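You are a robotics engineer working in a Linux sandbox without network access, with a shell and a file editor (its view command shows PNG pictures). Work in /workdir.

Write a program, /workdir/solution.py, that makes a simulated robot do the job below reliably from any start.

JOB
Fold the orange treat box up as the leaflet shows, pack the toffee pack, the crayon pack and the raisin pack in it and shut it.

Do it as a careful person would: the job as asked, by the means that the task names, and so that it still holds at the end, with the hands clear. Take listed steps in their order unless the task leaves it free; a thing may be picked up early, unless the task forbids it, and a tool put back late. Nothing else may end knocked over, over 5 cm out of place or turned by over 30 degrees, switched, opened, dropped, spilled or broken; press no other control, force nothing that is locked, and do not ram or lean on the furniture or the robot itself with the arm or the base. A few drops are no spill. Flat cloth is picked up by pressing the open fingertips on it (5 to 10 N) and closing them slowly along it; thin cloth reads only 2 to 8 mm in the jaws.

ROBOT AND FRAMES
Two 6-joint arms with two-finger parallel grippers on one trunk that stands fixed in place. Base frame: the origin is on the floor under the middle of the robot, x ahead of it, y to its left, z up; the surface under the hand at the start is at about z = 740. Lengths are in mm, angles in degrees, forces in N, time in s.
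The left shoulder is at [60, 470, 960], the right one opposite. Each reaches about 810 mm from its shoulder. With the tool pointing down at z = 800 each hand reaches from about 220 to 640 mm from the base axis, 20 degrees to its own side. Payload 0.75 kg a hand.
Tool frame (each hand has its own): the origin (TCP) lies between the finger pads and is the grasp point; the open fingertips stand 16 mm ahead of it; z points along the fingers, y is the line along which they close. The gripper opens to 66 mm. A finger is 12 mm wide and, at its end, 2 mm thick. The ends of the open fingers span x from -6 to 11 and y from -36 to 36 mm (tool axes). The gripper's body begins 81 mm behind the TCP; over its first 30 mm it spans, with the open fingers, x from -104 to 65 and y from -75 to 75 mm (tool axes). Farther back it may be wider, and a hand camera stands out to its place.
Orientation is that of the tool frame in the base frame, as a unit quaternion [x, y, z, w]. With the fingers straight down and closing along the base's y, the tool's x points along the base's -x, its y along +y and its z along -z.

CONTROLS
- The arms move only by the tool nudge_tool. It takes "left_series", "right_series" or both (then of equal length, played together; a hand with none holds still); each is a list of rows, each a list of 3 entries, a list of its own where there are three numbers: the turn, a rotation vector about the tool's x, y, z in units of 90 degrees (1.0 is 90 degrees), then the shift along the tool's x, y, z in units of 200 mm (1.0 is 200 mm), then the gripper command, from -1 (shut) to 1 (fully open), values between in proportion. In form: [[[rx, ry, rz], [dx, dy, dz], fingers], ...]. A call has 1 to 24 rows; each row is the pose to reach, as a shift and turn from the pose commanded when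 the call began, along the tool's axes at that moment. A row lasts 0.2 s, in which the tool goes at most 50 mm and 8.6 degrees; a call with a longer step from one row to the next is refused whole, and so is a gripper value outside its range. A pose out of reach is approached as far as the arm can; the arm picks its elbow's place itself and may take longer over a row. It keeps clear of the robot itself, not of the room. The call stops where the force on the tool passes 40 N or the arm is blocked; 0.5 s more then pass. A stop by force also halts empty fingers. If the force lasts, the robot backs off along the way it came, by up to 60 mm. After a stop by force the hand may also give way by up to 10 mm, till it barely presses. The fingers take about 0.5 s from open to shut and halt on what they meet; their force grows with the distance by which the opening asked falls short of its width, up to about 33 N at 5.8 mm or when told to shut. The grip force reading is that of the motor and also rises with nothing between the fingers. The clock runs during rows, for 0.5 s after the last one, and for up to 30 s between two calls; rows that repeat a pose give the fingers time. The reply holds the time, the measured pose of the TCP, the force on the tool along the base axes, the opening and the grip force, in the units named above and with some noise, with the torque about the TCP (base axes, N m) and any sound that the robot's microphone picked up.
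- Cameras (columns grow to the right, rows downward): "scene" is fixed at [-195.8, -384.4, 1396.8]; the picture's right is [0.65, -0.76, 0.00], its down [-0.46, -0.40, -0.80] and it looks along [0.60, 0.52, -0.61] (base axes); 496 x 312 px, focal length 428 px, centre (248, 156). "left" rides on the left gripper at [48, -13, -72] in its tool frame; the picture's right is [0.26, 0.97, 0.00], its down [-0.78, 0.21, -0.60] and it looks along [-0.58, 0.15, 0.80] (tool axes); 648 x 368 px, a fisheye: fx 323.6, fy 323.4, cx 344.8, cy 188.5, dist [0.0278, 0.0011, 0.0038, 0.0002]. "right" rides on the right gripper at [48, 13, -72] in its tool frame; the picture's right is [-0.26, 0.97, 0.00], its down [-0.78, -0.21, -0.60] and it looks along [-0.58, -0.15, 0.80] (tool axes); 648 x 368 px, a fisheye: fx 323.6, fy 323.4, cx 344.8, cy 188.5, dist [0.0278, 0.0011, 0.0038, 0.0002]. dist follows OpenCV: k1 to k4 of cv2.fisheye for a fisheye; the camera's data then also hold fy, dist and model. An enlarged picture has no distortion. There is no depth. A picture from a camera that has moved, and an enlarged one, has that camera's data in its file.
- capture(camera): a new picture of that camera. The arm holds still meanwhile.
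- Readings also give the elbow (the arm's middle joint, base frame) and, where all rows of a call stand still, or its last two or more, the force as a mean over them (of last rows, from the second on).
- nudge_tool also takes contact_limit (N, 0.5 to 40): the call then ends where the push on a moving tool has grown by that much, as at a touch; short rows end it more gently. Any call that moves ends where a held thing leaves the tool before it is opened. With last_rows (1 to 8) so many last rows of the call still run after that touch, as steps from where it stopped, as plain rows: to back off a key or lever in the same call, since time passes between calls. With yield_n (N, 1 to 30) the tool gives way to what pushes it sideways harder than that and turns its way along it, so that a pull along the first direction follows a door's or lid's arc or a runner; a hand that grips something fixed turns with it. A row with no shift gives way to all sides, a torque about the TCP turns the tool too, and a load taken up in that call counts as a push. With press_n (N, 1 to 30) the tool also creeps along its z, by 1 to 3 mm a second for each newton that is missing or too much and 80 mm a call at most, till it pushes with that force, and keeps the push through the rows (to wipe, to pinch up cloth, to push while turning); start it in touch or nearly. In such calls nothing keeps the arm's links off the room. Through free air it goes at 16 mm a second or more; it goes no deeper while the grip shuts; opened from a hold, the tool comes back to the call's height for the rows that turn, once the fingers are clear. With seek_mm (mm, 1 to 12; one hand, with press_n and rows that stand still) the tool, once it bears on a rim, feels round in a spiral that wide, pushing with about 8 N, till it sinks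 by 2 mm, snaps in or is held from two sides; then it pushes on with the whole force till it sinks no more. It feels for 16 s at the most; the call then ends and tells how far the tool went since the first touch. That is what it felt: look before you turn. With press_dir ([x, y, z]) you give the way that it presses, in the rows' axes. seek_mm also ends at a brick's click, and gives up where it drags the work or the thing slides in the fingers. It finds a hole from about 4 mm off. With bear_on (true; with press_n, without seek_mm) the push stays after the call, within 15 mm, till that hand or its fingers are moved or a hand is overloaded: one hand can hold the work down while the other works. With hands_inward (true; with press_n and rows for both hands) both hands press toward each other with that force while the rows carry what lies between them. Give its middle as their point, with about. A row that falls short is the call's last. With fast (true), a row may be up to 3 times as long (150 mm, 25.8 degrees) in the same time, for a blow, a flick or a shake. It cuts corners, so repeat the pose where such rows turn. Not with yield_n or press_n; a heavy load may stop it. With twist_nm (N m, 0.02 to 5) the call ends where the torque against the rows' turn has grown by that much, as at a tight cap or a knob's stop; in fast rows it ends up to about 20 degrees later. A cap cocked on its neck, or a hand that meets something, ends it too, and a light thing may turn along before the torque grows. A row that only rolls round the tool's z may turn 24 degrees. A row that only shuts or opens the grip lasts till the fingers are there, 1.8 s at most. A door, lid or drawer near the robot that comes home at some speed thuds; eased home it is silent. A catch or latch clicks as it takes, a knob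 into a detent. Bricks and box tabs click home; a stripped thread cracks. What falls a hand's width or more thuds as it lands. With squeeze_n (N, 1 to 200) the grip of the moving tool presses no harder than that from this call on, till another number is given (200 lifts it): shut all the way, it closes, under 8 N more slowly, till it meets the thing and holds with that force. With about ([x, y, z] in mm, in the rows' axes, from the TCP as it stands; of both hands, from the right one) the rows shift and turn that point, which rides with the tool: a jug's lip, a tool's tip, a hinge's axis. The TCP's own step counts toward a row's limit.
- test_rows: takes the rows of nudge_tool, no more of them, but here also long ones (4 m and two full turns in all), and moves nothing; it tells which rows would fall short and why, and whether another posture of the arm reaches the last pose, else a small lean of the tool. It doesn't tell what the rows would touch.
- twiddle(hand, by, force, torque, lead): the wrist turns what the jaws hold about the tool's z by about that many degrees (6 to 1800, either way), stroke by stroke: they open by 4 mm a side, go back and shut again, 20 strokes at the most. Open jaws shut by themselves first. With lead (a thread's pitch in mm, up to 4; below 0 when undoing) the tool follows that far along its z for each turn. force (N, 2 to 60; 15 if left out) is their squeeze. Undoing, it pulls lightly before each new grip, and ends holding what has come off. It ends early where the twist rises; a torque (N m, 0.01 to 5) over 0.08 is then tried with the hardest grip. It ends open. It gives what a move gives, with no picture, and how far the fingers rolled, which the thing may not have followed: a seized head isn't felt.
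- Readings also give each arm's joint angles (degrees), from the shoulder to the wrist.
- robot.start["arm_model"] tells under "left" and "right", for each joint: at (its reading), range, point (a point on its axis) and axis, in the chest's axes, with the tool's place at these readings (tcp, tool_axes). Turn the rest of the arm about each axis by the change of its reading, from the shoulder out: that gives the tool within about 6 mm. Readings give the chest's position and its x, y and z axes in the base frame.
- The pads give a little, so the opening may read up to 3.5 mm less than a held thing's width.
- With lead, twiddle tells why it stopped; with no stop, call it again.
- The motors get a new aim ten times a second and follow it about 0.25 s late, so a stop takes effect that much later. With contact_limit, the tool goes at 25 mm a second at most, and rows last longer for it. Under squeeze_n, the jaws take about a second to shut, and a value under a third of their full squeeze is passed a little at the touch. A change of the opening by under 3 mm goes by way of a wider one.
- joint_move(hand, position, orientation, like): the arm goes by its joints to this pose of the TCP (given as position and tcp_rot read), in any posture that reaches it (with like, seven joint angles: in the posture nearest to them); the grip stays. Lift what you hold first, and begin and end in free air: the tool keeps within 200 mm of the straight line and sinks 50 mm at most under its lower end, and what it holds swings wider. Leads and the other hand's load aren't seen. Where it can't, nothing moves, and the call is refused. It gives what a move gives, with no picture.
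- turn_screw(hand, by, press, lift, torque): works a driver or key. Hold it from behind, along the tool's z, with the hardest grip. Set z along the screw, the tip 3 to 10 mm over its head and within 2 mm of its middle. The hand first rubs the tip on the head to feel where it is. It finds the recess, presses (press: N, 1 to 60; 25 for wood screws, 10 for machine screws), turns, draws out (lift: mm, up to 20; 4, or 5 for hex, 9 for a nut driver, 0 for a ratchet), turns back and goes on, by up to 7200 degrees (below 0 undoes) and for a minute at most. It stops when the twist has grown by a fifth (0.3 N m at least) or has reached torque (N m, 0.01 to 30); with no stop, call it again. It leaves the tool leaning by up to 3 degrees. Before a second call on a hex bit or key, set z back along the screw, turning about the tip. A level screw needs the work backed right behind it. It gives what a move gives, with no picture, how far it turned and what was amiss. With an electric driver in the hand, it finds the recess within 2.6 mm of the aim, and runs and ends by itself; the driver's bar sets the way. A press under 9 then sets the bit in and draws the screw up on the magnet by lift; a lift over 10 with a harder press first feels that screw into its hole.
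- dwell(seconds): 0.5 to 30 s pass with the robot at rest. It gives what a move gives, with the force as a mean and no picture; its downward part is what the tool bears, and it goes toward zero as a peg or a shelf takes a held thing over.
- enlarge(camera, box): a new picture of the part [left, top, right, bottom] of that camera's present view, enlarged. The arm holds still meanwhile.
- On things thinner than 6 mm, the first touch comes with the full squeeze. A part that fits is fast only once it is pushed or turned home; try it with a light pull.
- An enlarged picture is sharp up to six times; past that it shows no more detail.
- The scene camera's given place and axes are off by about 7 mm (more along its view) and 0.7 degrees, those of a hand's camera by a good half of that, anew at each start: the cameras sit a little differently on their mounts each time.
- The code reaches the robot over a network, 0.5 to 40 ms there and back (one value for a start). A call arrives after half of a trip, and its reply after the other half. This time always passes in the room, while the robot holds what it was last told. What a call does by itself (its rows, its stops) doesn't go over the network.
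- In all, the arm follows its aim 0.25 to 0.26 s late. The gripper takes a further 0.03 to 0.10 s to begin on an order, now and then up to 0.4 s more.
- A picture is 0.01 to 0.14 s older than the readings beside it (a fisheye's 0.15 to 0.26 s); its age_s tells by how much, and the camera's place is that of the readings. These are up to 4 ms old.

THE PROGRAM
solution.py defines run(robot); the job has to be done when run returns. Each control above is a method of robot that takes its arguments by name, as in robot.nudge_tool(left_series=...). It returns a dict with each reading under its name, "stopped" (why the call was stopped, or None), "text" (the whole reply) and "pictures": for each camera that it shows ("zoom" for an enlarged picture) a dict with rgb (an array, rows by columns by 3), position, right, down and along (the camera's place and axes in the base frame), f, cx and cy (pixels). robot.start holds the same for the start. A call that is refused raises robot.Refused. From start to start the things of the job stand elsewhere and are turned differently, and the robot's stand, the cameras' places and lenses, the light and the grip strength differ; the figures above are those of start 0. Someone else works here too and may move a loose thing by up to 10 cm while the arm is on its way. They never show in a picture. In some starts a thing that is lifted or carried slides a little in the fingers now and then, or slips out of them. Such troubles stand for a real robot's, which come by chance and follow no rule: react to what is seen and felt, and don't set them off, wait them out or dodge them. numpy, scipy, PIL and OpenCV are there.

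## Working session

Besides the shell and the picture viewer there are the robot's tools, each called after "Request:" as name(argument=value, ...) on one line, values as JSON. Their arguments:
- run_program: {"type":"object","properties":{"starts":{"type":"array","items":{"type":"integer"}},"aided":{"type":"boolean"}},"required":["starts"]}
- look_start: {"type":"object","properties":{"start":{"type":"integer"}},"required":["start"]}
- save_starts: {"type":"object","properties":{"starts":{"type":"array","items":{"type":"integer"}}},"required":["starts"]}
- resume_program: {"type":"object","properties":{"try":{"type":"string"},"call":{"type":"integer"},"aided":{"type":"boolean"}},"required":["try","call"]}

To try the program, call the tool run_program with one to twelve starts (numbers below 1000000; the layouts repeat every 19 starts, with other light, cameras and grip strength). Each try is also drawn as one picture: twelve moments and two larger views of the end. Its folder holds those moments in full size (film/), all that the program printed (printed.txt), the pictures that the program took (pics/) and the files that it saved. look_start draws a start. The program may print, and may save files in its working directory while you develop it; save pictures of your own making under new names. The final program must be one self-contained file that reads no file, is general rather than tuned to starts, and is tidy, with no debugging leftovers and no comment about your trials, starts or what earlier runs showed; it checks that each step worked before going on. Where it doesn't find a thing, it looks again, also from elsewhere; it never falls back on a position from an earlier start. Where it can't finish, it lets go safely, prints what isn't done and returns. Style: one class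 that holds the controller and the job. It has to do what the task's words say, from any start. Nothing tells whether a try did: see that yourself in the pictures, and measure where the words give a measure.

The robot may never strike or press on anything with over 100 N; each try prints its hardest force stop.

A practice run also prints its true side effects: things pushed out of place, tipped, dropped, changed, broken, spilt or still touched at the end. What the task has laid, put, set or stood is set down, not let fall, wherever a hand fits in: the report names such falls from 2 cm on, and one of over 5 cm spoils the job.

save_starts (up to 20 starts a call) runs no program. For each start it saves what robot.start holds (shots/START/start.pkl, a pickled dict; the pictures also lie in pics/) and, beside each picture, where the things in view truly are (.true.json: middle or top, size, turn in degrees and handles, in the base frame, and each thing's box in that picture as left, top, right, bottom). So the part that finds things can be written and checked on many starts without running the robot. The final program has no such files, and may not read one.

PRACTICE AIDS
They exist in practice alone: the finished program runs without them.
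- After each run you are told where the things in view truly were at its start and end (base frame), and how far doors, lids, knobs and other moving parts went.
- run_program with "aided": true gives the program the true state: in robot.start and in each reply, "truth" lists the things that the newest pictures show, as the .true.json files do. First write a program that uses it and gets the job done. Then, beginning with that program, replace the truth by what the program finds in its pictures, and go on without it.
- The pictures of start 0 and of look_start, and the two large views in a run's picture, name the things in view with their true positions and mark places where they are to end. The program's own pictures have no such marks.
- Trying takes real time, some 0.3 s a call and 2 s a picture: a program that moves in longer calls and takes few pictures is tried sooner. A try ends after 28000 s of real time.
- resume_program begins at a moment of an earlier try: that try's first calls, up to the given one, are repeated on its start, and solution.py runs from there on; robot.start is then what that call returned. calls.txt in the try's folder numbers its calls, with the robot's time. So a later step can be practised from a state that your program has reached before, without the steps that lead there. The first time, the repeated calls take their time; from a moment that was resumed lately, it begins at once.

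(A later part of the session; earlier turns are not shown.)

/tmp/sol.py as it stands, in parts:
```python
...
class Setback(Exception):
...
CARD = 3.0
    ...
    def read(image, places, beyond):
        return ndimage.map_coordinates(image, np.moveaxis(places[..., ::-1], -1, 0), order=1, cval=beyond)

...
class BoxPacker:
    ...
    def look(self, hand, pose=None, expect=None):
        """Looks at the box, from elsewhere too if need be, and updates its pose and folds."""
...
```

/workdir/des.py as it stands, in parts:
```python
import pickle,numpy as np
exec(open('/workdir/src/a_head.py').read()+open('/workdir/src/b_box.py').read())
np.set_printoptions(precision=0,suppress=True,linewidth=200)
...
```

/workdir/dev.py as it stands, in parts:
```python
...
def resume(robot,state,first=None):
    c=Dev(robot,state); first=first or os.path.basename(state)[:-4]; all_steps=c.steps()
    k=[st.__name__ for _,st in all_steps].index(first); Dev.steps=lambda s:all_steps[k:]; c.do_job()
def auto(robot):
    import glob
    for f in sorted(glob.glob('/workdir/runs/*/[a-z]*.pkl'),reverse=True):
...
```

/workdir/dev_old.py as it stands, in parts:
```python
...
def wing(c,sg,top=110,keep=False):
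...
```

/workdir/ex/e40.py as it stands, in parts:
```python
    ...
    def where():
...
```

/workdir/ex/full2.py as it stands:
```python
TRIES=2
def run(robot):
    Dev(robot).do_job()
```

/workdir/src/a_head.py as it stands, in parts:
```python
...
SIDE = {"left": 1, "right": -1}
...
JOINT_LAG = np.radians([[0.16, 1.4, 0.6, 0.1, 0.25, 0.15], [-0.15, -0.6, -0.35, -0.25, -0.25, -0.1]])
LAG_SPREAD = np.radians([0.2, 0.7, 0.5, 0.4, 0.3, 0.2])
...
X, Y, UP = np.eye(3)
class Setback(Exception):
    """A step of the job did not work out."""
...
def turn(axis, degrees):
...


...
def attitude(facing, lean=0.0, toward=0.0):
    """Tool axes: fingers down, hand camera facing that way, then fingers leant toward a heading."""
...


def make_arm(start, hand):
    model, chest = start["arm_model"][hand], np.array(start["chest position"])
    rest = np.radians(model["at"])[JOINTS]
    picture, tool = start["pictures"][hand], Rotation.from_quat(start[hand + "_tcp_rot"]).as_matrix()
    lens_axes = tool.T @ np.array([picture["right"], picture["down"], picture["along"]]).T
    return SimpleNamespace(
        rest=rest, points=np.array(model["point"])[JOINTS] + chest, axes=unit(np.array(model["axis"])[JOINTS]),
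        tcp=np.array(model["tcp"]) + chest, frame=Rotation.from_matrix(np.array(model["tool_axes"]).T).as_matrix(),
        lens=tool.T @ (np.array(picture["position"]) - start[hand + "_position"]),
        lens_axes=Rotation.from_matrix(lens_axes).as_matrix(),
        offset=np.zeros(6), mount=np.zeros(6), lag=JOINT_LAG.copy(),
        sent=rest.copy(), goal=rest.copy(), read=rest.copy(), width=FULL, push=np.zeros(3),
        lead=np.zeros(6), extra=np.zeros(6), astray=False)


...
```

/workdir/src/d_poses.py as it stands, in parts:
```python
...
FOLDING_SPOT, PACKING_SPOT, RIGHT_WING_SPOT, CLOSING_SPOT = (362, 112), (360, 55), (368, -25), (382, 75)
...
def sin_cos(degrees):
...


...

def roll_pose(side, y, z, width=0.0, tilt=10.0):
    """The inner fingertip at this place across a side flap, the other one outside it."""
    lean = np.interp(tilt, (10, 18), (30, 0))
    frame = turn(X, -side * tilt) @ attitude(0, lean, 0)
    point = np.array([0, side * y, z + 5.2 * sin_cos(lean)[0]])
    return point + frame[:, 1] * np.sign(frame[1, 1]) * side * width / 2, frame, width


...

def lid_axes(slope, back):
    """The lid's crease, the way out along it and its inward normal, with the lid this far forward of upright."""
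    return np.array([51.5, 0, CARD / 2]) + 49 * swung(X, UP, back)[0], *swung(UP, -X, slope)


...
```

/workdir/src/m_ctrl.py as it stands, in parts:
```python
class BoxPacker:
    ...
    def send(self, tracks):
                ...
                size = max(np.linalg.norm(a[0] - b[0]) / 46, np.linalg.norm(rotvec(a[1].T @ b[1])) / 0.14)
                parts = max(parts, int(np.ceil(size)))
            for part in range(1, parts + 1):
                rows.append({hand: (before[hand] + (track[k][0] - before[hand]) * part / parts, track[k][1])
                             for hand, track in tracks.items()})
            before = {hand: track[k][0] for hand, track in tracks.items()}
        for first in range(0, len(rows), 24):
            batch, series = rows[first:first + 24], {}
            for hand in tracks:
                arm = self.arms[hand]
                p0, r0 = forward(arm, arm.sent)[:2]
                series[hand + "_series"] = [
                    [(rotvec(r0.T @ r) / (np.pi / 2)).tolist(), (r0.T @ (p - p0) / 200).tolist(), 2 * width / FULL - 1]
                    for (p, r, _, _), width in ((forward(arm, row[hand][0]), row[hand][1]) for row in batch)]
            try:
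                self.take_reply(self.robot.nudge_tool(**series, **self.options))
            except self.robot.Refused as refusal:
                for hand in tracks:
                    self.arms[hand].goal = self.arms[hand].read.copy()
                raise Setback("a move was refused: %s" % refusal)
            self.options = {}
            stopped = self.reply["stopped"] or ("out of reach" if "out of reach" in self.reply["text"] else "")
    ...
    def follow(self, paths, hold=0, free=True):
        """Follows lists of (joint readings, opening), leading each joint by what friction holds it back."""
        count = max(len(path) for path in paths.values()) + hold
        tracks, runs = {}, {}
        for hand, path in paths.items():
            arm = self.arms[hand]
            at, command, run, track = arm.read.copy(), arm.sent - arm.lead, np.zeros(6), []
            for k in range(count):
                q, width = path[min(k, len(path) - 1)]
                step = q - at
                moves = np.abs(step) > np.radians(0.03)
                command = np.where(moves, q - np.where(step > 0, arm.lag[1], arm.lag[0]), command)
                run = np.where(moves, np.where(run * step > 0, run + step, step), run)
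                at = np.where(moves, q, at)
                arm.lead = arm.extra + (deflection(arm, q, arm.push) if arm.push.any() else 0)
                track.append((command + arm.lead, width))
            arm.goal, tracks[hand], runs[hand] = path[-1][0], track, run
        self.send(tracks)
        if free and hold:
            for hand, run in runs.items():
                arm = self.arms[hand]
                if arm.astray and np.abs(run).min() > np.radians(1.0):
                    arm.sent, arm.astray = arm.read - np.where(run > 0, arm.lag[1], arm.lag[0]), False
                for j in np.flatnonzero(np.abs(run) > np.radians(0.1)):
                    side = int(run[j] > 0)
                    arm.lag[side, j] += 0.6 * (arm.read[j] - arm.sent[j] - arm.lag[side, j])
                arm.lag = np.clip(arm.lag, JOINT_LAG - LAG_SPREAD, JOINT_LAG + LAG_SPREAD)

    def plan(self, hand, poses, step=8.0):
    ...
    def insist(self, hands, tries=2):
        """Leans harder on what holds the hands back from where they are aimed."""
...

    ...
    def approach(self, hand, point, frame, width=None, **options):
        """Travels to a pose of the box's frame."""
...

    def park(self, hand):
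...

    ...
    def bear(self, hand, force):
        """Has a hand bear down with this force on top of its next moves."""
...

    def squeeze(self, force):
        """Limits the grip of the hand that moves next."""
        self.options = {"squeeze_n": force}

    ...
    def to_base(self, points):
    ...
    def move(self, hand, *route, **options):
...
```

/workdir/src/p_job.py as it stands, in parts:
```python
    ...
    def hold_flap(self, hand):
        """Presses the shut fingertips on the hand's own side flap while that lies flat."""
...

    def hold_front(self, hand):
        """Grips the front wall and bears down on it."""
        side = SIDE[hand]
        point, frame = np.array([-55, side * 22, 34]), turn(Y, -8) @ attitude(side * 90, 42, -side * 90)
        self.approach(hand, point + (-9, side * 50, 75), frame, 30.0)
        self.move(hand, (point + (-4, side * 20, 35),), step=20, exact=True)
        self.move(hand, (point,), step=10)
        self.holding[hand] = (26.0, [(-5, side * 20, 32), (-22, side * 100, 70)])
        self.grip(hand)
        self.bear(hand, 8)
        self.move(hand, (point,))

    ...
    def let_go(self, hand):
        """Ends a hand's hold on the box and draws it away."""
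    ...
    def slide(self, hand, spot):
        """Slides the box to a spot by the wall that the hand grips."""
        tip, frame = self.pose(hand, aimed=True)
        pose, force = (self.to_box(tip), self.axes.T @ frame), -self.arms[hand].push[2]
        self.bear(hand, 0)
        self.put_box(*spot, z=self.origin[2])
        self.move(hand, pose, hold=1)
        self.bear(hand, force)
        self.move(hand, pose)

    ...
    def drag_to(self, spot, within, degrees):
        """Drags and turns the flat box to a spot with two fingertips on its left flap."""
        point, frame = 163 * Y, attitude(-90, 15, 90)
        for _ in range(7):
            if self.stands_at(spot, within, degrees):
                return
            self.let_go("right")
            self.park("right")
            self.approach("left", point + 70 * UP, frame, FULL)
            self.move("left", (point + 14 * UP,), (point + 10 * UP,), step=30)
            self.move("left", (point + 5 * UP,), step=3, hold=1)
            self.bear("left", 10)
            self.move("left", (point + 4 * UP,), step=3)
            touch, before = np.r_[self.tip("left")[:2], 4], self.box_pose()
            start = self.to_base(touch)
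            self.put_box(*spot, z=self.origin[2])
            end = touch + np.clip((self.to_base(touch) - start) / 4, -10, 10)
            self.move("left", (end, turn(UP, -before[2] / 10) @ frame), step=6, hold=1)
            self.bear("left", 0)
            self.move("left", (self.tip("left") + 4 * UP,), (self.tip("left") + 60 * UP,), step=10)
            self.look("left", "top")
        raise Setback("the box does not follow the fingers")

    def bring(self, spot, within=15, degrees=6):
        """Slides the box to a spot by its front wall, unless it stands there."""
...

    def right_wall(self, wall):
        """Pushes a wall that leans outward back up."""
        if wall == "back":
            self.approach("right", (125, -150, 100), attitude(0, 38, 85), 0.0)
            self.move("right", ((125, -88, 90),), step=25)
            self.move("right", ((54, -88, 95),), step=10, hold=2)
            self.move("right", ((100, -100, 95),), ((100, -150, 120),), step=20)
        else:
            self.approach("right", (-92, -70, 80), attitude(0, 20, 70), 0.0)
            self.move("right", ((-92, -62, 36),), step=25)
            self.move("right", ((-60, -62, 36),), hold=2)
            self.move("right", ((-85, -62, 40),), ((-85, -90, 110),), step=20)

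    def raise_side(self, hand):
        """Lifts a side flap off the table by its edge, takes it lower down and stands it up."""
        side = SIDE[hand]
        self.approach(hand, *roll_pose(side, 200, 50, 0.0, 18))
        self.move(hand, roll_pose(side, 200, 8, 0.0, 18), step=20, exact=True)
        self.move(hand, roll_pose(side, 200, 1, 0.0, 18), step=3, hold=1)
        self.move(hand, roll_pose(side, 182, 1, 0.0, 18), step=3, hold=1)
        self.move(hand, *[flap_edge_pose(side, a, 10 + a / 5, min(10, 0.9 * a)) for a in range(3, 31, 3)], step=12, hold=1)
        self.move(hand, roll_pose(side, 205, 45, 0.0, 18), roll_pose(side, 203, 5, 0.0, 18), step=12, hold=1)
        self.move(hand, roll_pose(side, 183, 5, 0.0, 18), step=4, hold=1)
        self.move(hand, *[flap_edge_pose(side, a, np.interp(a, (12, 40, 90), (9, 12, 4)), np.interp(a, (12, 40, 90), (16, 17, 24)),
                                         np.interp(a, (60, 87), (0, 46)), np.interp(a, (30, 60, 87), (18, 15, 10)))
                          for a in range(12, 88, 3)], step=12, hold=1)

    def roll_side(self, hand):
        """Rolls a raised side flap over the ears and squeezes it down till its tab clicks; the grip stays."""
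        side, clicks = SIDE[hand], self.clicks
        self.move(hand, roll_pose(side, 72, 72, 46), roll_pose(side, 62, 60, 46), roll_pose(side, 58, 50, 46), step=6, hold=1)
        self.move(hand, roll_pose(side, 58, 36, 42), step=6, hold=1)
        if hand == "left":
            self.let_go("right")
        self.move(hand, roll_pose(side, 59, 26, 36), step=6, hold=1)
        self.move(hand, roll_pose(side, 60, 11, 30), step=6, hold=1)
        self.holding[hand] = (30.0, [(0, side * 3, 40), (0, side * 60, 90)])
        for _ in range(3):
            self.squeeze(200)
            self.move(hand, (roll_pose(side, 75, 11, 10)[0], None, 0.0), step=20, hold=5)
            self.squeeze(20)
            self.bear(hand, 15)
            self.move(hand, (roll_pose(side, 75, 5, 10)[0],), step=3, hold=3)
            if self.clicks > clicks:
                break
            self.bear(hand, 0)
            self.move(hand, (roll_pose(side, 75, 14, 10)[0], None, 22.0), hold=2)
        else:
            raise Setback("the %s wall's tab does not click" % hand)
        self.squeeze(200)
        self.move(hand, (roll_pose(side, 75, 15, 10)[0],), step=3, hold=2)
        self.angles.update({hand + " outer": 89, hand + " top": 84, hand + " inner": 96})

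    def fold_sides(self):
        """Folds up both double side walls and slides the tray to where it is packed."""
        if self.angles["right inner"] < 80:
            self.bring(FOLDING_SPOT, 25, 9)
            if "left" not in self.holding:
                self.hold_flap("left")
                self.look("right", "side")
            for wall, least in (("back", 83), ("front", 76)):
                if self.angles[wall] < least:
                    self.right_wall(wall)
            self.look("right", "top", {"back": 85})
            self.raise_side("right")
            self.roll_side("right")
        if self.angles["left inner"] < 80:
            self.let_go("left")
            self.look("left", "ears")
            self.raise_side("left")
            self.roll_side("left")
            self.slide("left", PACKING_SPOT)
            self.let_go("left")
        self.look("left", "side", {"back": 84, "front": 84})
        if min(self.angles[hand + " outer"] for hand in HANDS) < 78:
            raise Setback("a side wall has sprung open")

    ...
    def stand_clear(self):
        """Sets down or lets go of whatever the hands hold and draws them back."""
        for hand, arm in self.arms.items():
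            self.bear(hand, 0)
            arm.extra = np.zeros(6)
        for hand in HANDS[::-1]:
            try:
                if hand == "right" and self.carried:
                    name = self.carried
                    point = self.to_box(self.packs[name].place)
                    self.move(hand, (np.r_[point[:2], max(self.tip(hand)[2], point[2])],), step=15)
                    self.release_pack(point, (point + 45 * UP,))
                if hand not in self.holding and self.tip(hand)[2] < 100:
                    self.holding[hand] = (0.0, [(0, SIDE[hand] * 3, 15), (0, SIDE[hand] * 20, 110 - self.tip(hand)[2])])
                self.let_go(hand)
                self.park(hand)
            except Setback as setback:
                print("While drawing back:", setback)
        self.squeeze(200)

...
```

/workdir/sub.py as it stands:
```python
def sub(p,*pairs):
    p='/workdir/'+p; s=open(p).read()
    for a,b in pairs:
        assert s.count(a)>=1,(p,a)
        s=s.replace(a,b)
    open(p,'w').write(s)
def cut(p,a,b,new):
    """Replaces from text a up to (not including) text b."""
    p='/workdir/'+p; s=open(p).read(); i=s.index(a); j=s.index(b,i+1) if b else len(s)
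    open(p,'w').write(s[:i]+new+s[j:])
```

```bash
cd /workdir; cat > /tmp/e.py <<'E'
import sys; sys.path.insert(0,'/workdir')
from sub import *
cut('src/d_poses.py','def roll_pose(','def lid_axes(','''def lift_pose(side, y, z, width=50.0):
    """The outer fingertip at this place across a side flap, its pad leaning under the flap's end."""
    frame = turn(X, -side * 18) @ attitude(0)
    return np.array([0, side * y, z]) - side * frame[:, 1] * width / 2, frame, width


def flap_end_pose(side, angle, past, below):
    """The outer finger against the end of a side flap that is raised by this angle."""
    sin, cos = sin_cos(angle)
    return lift_pose(side, 83.2 + 106 * cos - past, CARD / 2 + 106 * sin - below)


def roll_pose(side, y, z, width):
    """The inner fingertip at this place across a side flap, the other one outside it."""
    frame = turn(X, -side * 10) @ attitude(0, 30, 0)
    return np.array([0, side * y, z + 2.6]) + side * frame[:, 1] * width / 2, frame, width


''')
cut('src/p_job.py','    def raise_side(','        self.move(hand, roll_pose(side, 58, 36, 42)','''    def raise_side(self, hand):
        """Lifts a side flap off the table by its end, takes it lower down and creases it over the ears."""
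        side = SIDE[hand]
        self.approach(hand, *lift_pose(side, 200, 50))
        self.move(hand, lift_pose(side, 200, 8), step=20, exact=True)
        self.move(hand, lift_pose(side, 200, 1), step=3, hold=1)
        self.move(hand, lift_pose(side, 181, 1), step=3, hold=1)
        self.move(hand, *[flap_end_pose(side, a, 9 + a / 4, min(7, 0.7 * a)) for a in range(3, 31, 3)], step=12, hold=1)
        self.move(hand, lift_pose(side, 203, 45), lift_pose(side, 200, 5), step=12, hold=1)
        self.move(hand, lift_pose(side, 178, 5), step=4, hold=1)
        self.move(hand, *[flap_end_pose(side, a, np.interp(a, (12, 40, 90), (11, 14, 3)), np.interp(a, (40, 90), (14, 21)))
                          for a in range(12, 91, 3)], step=12, hold=1)
        self.move(hand, lift_pose(side, 70, 76), lift_pose(side, 58, 64), lift_pose(side, 53, 52), hold=1)
        self.move(hand, *[lift_pose(side, y, z) for y, z in ((56, 70), (75, 92), (110, 114), (150, 125))], step=12)

    def roll_side(self, hand):
        """Rolls a raised side flap over the ears and squeezes it down till its tab clicks; the grip stays."""
        side, clicks = SIDE[hand], self.clicks
        self.approach(hand, *roll_pose(side, 165, 110, 46))
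        self.move(hand, roll_pose(side, 165, 54, 46), step=20, exact=True)
        self.move(hand, *[roll_pose(side, y, z, 46) for y, z in ((135, 56), (110, 68), (88, 73), (72, 71))], hold=1)
        self.move(hand, roll_pose(side, 62, 60, 46), roll_pose(side, 58, 50, 46), step=6, hold=1)
''')
cut('src/p_job.py','    def fold_sides(','        self.look("left", "side", {"back": 84, "front": 84})','''    def fold_side(self, hand):
        """Folds one double side wall while the other hand holds the box."""
        outer = hand + " outer"
        for _ in range(3):
            if self.angles[outer] > 22:
                return self.roll_side(hand)
            self.raise_side(hand)
            self.look(hand, "side", {outer: 42, hand + " top": 30, hand + " inner": 15})
        raise Setback("the %s side flap does not come up" % hand)

    def fold_sides(self):
        """Folds up both double side walls and slides the tray to where it is packed."""
        if self.angles["right inner"] < 80:
            self.bring(FOLDING_SPOT, 25, 9)
            if self.angles["back"] < 83:
                if "left" not in self.holding:
                    self.hold_flap("left")
                    self.look("right", "side")
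                self.push_up_back()
            self.park("right")
            self.let_go("left")
            self.hold_front("left", 15)
            self.look("right", "side", {"back": 85, "front": 84})
            self.fold_side("right")
        if self.angles["left inner"] < 80:
            self.let_go("left")
            self.look("left", "ears")
            self.fold_side("left")
            self.slide("left", PACKING_SPOT)
            self.let_go("left")
''')
cut('src/p_job.py','    def right_wall(','    def raise_side(','''    def push_up_back(self):
        """Pushes the back wall, which the ears have drawn outward, upright again by the lid's wing."""
        self.approach("right", (125, -150, 100), attitude(0, 38, 85), 0.0)
        self.move("right", ((125, -88, 90),), step=25)
        self.move("right", ((54, -88, 95),), step=10, hold=2)
        self.move("right", ((100, -100, 95),), ((100, -150, 120),), step=20)

''')
sub('src/p_job.py',('def hold_front(self, hand):','def hold_front(self, hand, force=8):'),('''        self.bear(hand, 8)
        self.move(hand, (point,))''','''        self.bear(hand, force)
        self.move(hand, (point,))'''),('turn(Y, -8) @ attitude(side * 90','turn(Y, -6) @ attitude(side * 90'),
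('''            end = touch + np.clip((self.to_base(touch) - start) / 4, -10, 10)
            self.move("left", (end, turn(UP, -before[2] / 10) @ frame), step=6, hold=1)
            self.bear("left", 0)
''','''            end = touch + np.clip((self.to_base(touch) - start) / 3, -10, 10)
            self.move("left", (end, turn(UP, -before[2] / 10) @ frame), step=6, hold=1)
            self.insist(["left"])
            self.relax("left")
'''))
sub('src/m_ctrl.py',('''    def squeeze(self''','''    def relax(self, hand):
        """Has a hand push on nothing from its next move on."""
        self.arms[hand].push, self.arms[hand].extra = np.zeros(3), np.zeros(6)

    def squeeze(self'''),
('''            for hand in tracks:
                arm = self.arms[hand]
                arm.sent, arm.width = batch[-1][hand]
                if stopped:
                    arm.sent, arm.astray = arm.read.copy(), True
''','''            for hand, arm in self.arms.items():
                if hand in tracks:
                    arm.sent, arm.width = batch[-1][hand]
                if stopped and (hand in tracks or hand + " hand" in stopped):
                    arm.sent = arm.read.copy()
'''),
('''                if arm.astray and np.abs(run).min() > np.radians(1.0):
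                    arm.sent, arm.astray = arm.read - np.where(run > 0, arm.lag[1], arm.lag[0]), False
                for j in np.flatnonzero(np.abs(run) > np.radians(0.1)):
                    side = int(run[j] > 0)
                    arm.lag[side, j] += 0.6 * (arm.read[j] - arm.sent[j] - arm.lag[side, j])
                arm.lag = np.clip(arm.lag, JOINT_LAG - LAG_SPREAD, JOINT_LAG + LAG_SPREAD)
''','''                miss = arm.read - arm.sent - np.where(run > 0, arm.lag[1], arm.lag[0])
                astray = (np.abs(run) > np.radians(1.0)) & (np.abs(miss) > 2.5 * LAG_SPREAD)
                arm.sent = arm.sent + miss * astray
                for j in np.flatnonzero((np.abs(run) > np.radians(0.1)) & ~astray):
                    arm.lag[int(run[j] > 0), j] += 0.6 * miss[j]
                arm.lag = np.clip(arm.lag, JOINT_LAG - LAG_SPREAD, JOINT_LAG + LAG_SPREAD)
'''))
sub('src/a_head.py',(', astray=False)',')'))
E
python3 /tmp/e.py; grep -n astray src/*.py | head; cat > ex/res.py <<'E'
TRIES=2
def run(robot):
    resume(robot,auto(robot))
E
./b ex/full2.py; ./ma 5 8| grep -v -E 'crank_wall|fold_tuck:|shut:|room 1[012]$|lid has sprung'
```

```text
src/m_ctrl.py:105:                astray = (np.abs(run) > np.radians(1.0)) & (np.abs(miss) > 2.5 * LAG_SPREAD)
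src/m_ctrl.py:106:                arm.sent = arm.sent + miss * astray
src/m_ctrl.py:107:                for j in np.flatnonzero((np.abs(run) > np.radians(0.1)) & ~astray):
== 5 0 mock ok t=782 travel=328 calls=380 pics=48
   # 114 fold_ear:1181<fold_ears  ROOM table 31 room 7
== 8 0 mock ok t=860 travel=349 calls=421 pics=51
   # 114 fold_ear:1181<fold_ears  ROOM table 31 room 7
Not done: shutting the lid.
```

```bash
cd /workdir && ls && wc -l src/*.py
```

```text
__pycache__
b
core0.py
core1.py
des.py
dev.py
dev_old.py
ex
geo.py
kin.py
kin0.py
last
lg
lib.py
ma
mock.py
mont.py
pics
plot.py
pnp5.pkl
pnp6.pkl
runs
sh
shots
solution.py
src
start0
sub.py
t.py
t2.py
t3.py
t4.py
t5.py
t6.py
tol.py
v
vis0.py
vz.py
  181 src/a_head.py
   64 src/b_box.py
  272 src/c_see.py
  134 src/d_poses.py
  257 src/m_ctrl.py
   99 src/n_look.py
  652 src/p_job.py
    4 src/z_run.py
 1663 total
```

```bash
cd /workdir && cat src/a_head.py src/b_box.py
```

```text
"""Folds the roll-end treat box, packs three small packs into it and shuts it."""
import re
from functools import lru_cache
from itertools import product
from types import SimpleNamespace

import cv2
import numpy as np
from scipy import ndimage
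from scipy.optimize import least_squares
from scipy.spatial.distance import cdist
from scipy.spatial.transform import Rotation

HANDS = ("left", "right")
SIDE = {"left": 1, "right": -1}
OTHER = {"left": "right", "right": "left"}
TABLE = 740.0
TIP = np.array([3.5, 0.0, 16.0])
FULL = 66.0
JOINTS = [0, 1, 3, 4, 5, 6]
JOINT_LOW = np.radians([-170, -100, 10, -172, -100, -173])
JOINT_HIGH = np.radians([170, 68, 174, 172, 122, 173])
# How far each joint trails its command after turning backward (row 0) and forward (row 1).
JOINT_LAG = np.radians([[0.16, 1.4, 0.6, 0.1, 0.25, 0.15], [-0.15, -0.6, -0.35, -0.25, -0.25, -0.1]])
LAG_SPREAD = np.radians([0.2, 0.7, 0.5, 0.4, 0.3, 0.2])
JOINT_STIFFNESS = np.array([40.0, 230.0, 190.0, 9.0, 33.0, 9.0])
SOFT_JOINTS = np.array([1.0, 0.0, 0.0, 1.0, 1.0, 1.0])
# The hand behind its fingers, as (lowest corner, highest corner) in tool axes.
HAND_BLOCKS = np.array([
    [[-20, -75, -100], [22, 75, -73]], [[-40, -25, -135], [12, 25, -98]], [[-113, -22, -138], [-38, 22, -92]],
    [[20, -24, -92], [63, 24, -68]], [[-42, -42, -225], [42, 42, -135]]], float)
# An open finger near its end, as two cross sections (z, x from, x to, y from, y to) in tool axes.
FINGER = np.array([[16, -1.7, 8.2, 33, 35.2], [-4, -10.1, 11.7, 35.5, 45.4]])
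X, Y, UP = np.eye(3)


class Setback(Exception):
    """A step of the job did not work out."""


def unit(v):
    v = np.asarray(v, float)
    return v / np.linalg.norm(v, axis=-1, keepdims=True)


def rot(v):
    """Rotation matrix of a rotation vector in radians."""
    angle = np.sqrt(v[0] ** 2 + v[1] ** 2 + v[2] ** 2)
    if angle < 1e-12:
        return np.eye(3)
    x, y, z = np.asarray(v) / angle
    k = np.array([[0, -z, y], [z, 0, -x], [-y, x, 0]])
    return np.eye(3) + np.sin(angle) * k + (1 - np.cos(angle)) * k @ k


def rotvec(matrix):
    return Rotation.from_matrix(matrix).as_rotvec()


def turn(axis, degrees):
    return rot(unit(axis) * np.radians(degrees))


def heading(degrees):
    return np.array([np.cos(np.radians(degrees)), np.sin(np.radians(degrees)), 0.0])


def attitude(facing, lean=0.0, toward=0.0):
    """Tool axes: fingers down, hand camera facing that way, then fingers leant toward a heading."""
    down = np.diag([-1.0, 1.0, -1.0])
    return turn(heading(toward - 90), lean) @ turn(UP, facing) @ down


def make_arm(start, hand):
    model, chest = start["arm_model"][hand], np.array(start["chest position"])
    rest = np.radians(model["at"])[JOINTS]
    picture, tool = start["pictures"][hand], Rotation.from_quat(start[hand + "_tcp_rot"]).as_matrix()
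    lens_axes = tool.T @ np.array([picture["right"], picture["down"], picture["along"]]).T
    return SimpleNamespace(
        rest=rest, points=np.array(model["point"])[JOINTS] + chest, axes=unit(np.array(model["axis"])[JOINTS]),
        tcp=np.array(model["tcp"]) + chest, frame=Rotation.from_matrix(np.array(model["tool_axes"]).T).as_matrix(),
        lens=tool.T @ (np.array(picture["position"]) - start[hand + "_position"]),
        lens_axes=Rotation.from_matrix(lens_axes).as_matrix(),
        offset=np.zeros(6), mount=np.zeros(6), lag=JOINT_LAG.copy(),
        sent=rest.copy(), goal=rest.copy(), read=rest.copy(), width=FULL, push=np.zeros(3),
        lead=np.zeros(6), extra=np.zeros(6))


def forward(arm, q):
    """Pose of the TCP at joint angles q, with the joints' points and axes."""
    frame, shift, points, axes = np.eye(3), np.zeros(3), [], []
    for axis, point, angle in zip(arm.axes, arm.points, q - arm.rest):
        points.append(frame @ point + shift)
        axes.append(frame @ axis)
        step = rot(axis * angle)
        shift = shift + frame @ (point - step @ point)
        frame = frame @ step
    return frame @ arm.tcp + shift, frame @ arm.frame, np.array(points), np.array(axes)


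def inverse(arm, place, frame, q):
    """Joint angles near q for a pose of the TCP, or None."""
    q = q.copy()
    for _ in range(40):
        p, r, points, axes = forward(arm, q)
        miss = np.r_[place - p, rotvec(frame @ r.T)]
        if np.abs(miss[:3]).max() < 0.01 and np.abs(miss[3:]).max() < 1e-4:
            return q
        step = np.linalg.lstsq(np.vstack([np.cross(axes, p - points).T, axes.T]), miss, rcond=None)[0]
        q += step * min(1.0, 0.3 / np.abs(step).max())
    return None


def camera_pose(arm, q, mount):
    """Place and axes of a hand's camera at true joint angles q, with its mount off by (mm, degrees)."""
    place, frame = forward(arm, q)[:2]
    return place + frame @ (arm.lens + mount[:3]), frame @ rot(np.radians(mount[3:])) @ arm.lens_axes


def deflection(arm, q, force):
    """How far the joints must be commanded beyond q for the fingertips to push with a force."""
    place, frame, points, axes = forward(arm, q + arm.offset)
    return np.cross(axes, place + frame @ TIP - points) @ force / 1000 / JOINT_STIFFNESS


def hand_blocks(width):
    """The hand with its fingers at an opening, as blocks in tool axes."""
    slices = [(-5, 11, 0, 7, 4, 16), (-11, 14, 1, 13, -12, 4), (-18, 18, 2, 19, -28, -12), (-27, 28, 4, 27, -73, -28)]
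    fingers = [[[x0, min(ys), z0], [x1, max(ys), z1]] for x0, x1, y0, y1, z0, z1 in slices for side in (-1, 1)
               for ys in [(side * (width / 2 + y0), side * (width / 2 + y1))]]
    return np.r_[HAND_BLOCKS, fingers]


def block_points(blocks, spacing=14.0):
    """Points along the edges of blocks."""
    points = []
    for low, high in blocks:
        grid = np.stack(np.meshgrid(*(np.linspace(a, b, 2 + int((b - a) / spacing)) for a, b in zip(low, high))), -1)
        points.append(grid[((grid == low) | (grid == high)).sum(-1) >= 2])
    return np.concatenate(points)


@lru_cache(maxsize=None)
def hand_hull(width):
    blocks = hand_blocks(width)
    return blocks, block_points(blocks)


def gap_to_blocks(points, blocks):
    beyond = np.maximum(blocks[:, 0] - points[:, None], points[:, None] - blocks[:, 1])
    return (np.linalg.norm(beyond.clip(0), axis=-1) + beyond.max(-1).clip(None, 0)).min()


def arm_shape(arm, q, width):
    """The hand's pose, its blocks, points on them and points along the forearm, at joint readings q."""
    place, frame, joints, _ = forward(arm, q + arm.offset)
    blocks, points = hand_hull(int(round(width)))
    return SimpleNamespace(place=place, frame=frame, blocks=blocks, points=points @ frame.T + place,
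                           forearm=joints[4] + np.linspace(0, 1, 12)[:, None] * (joints[2] - joints[4]))


def gap_to_hand(shape, points):
    return gap_to_blocks((points - shape.place) @ shape.frame, shape.blocks)


def arm_gap(one, other):
    """The least distance between two hands and forearms."""
    return min(min(gap_to_hand(a, b.points), gap_to_hand(a, b.forearm) - 35) for a, b in ((one, other), (other, one)))


def room_left(shape, edge):
    """How far a hand keeps from the robot's platform, the things along the table's far and left sides, and the
    cabinet beyond its right edge."""
    def outside(points):
        x, y, z = points.T
        corners = ((x - 160, z - 830), (440 - y, z - 885), (0.9 * (600 - x) + 0.4 * (z - TABLE),),
                   (438 - x, y - edge + 20, z - 880), (530 - x, y - edge + 45, z - 980))
        ball = np.linalg.norm(np.clip((570 - x, 295 - y, z - 776), 0, None), axis=0).min() - 37
        return min(ball, *(np.max(beyond, 0).min() for beyond in corners))
    return min(outside(shape.points), outside(shape.forearm) - 35)



# The box's own frame: origin under the middle of its floor, x toward the lid, y to the left, z up.
CARD = 3.0
# Each pack's size, and its colour as weights of a pixel's warmth and redness.
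PACKS = {
    "crayon": SimpleNamespace(size=(30, 70, 17), tint=(-4.5, 0.0), warm=-1),
    "toffee": SimpleNamespace(size=(36, 62, 18), tint=(6.0, -11.0), warm=1),
    "raisin": SimpleNamespace(size=(34, 50, 18), tint=(-5.2, 7.5), warm=1)}


def both_sides(half):
    return half + [(x, -y) for x, y in half[::-1]]


def box_panels():
    """Each panel of the flat blank: its parent, a point of its crease, the way out from there, its outline."""
    panels = {
        "floor": (None, (0, 0), (1, 0), both_sides([(-51.5, 83.2), (51.5, 83.2)])),
        "front": ("floor", (-51.5, 0), (-1, 0),
                  both_sides([(-89.5, 0.5), (-91, 5.5), (-95, 9.3), (-100, 10.7), (-100, 81.7), (-51.5, 81.7)])),
        "back": ("floor", (51.5, 0), (1, 0), both_sides([(51.5, 81.7), (100.5, 81.7)])),
        "lid": ("back", (100.5, 0), (1, 0), both_sides([(100.5, 73), (200.6, 73)])),
        "tuck": ("lid", (200.6, 0), (1, 0),
                 both_sides([(200.6, 68.2), (221, 68.2), (229, 67.5), (236, 63), (241, 56), (242.7, 46)]))}
    ear = [(98.5, 80), (96.5, 104), (81, 128.3), (57.5, 128.3), (54, 124.5), (54, 80)]
    for side, sign in zip(HANDS, (1, -1)):
        for name, parent, crease, outline in (
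                ("back ear", "back", 80, ear), ("front ear", "front", 80, [(-x, y) for x, y in ear]),
                ("outer", "floor", 83.2, [(-52.7, 83.2), (-52.7, 132.2), (52.7, 132.2), (52.7, 83.2)]),
                ("top", side + " outer", 132.2, [(-52.7, 132.2), (-52.7, 134), (-48.7, 134), (-48.7, 139),
                                                 (48.7, 139), (48.7, 134), (52.7, 134), (52.7, 132.2)]),
                ("inner", side + " top", 139, [(-48.7, 139), (-45.8, 187.5), (-9.7, 187.5), (-8, 190.5),
                                               (8, 190.5), (9.7, 187.5), (45.8, 187.5), (48.7, 139)]),
                ("wing", "lid", 72, [(102.5, 72), (104, 79), (109, 86), (118, 95), (130, 104), (145, 112.6),
                                     (179, 112.6), (194, 73.5), (194, 72)])):
            panels[side + " " + name] = (parent, (0, sign * crease), (0, sign), [(x, sign * y) for x, y in outline])
    return {name: SimpleNamespace(parent=parent, crease=np.r_[crease, CARD / 2], axis=np.cross(np.r_[out, 0.0], UP),
                                  outline=np.array(outline, float))
            for name, (parent, crease, out, outline) in panels.items()}


PANELS = box_panels()
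HINGES = [name for name in PANELS if name != "floor"]
ENDS = {"back": 1, "front": -1}
TRAY = {"back": 84, "front": 84, **{name: 90 for name in HINGES if name.endswith(("ear", "outer", "top", "inner"))}}


def folded(angles):
    """For each panel, the turn and the shift that take points of the flat blank to where these folds put them."""
    places = {None: (np.eye(3), np.zeros(3))}
    for name, panel in PANELS.items():
        frame, shift = places[panel.parent]
        step = rot(panel.axis * np.radians(angles.get(name, 0.0)))
        places[name] = frame @ step, shift + frame @ (panel.crease - step @ panel.crease)
    return places


def on_panel(angles, name, point):
    """Where a point of the flat blank is, on a panel folded by these angles."""
    frame, shift = folded(angles)[name]
    return frame @ np.asarray(point, float) + shift
```

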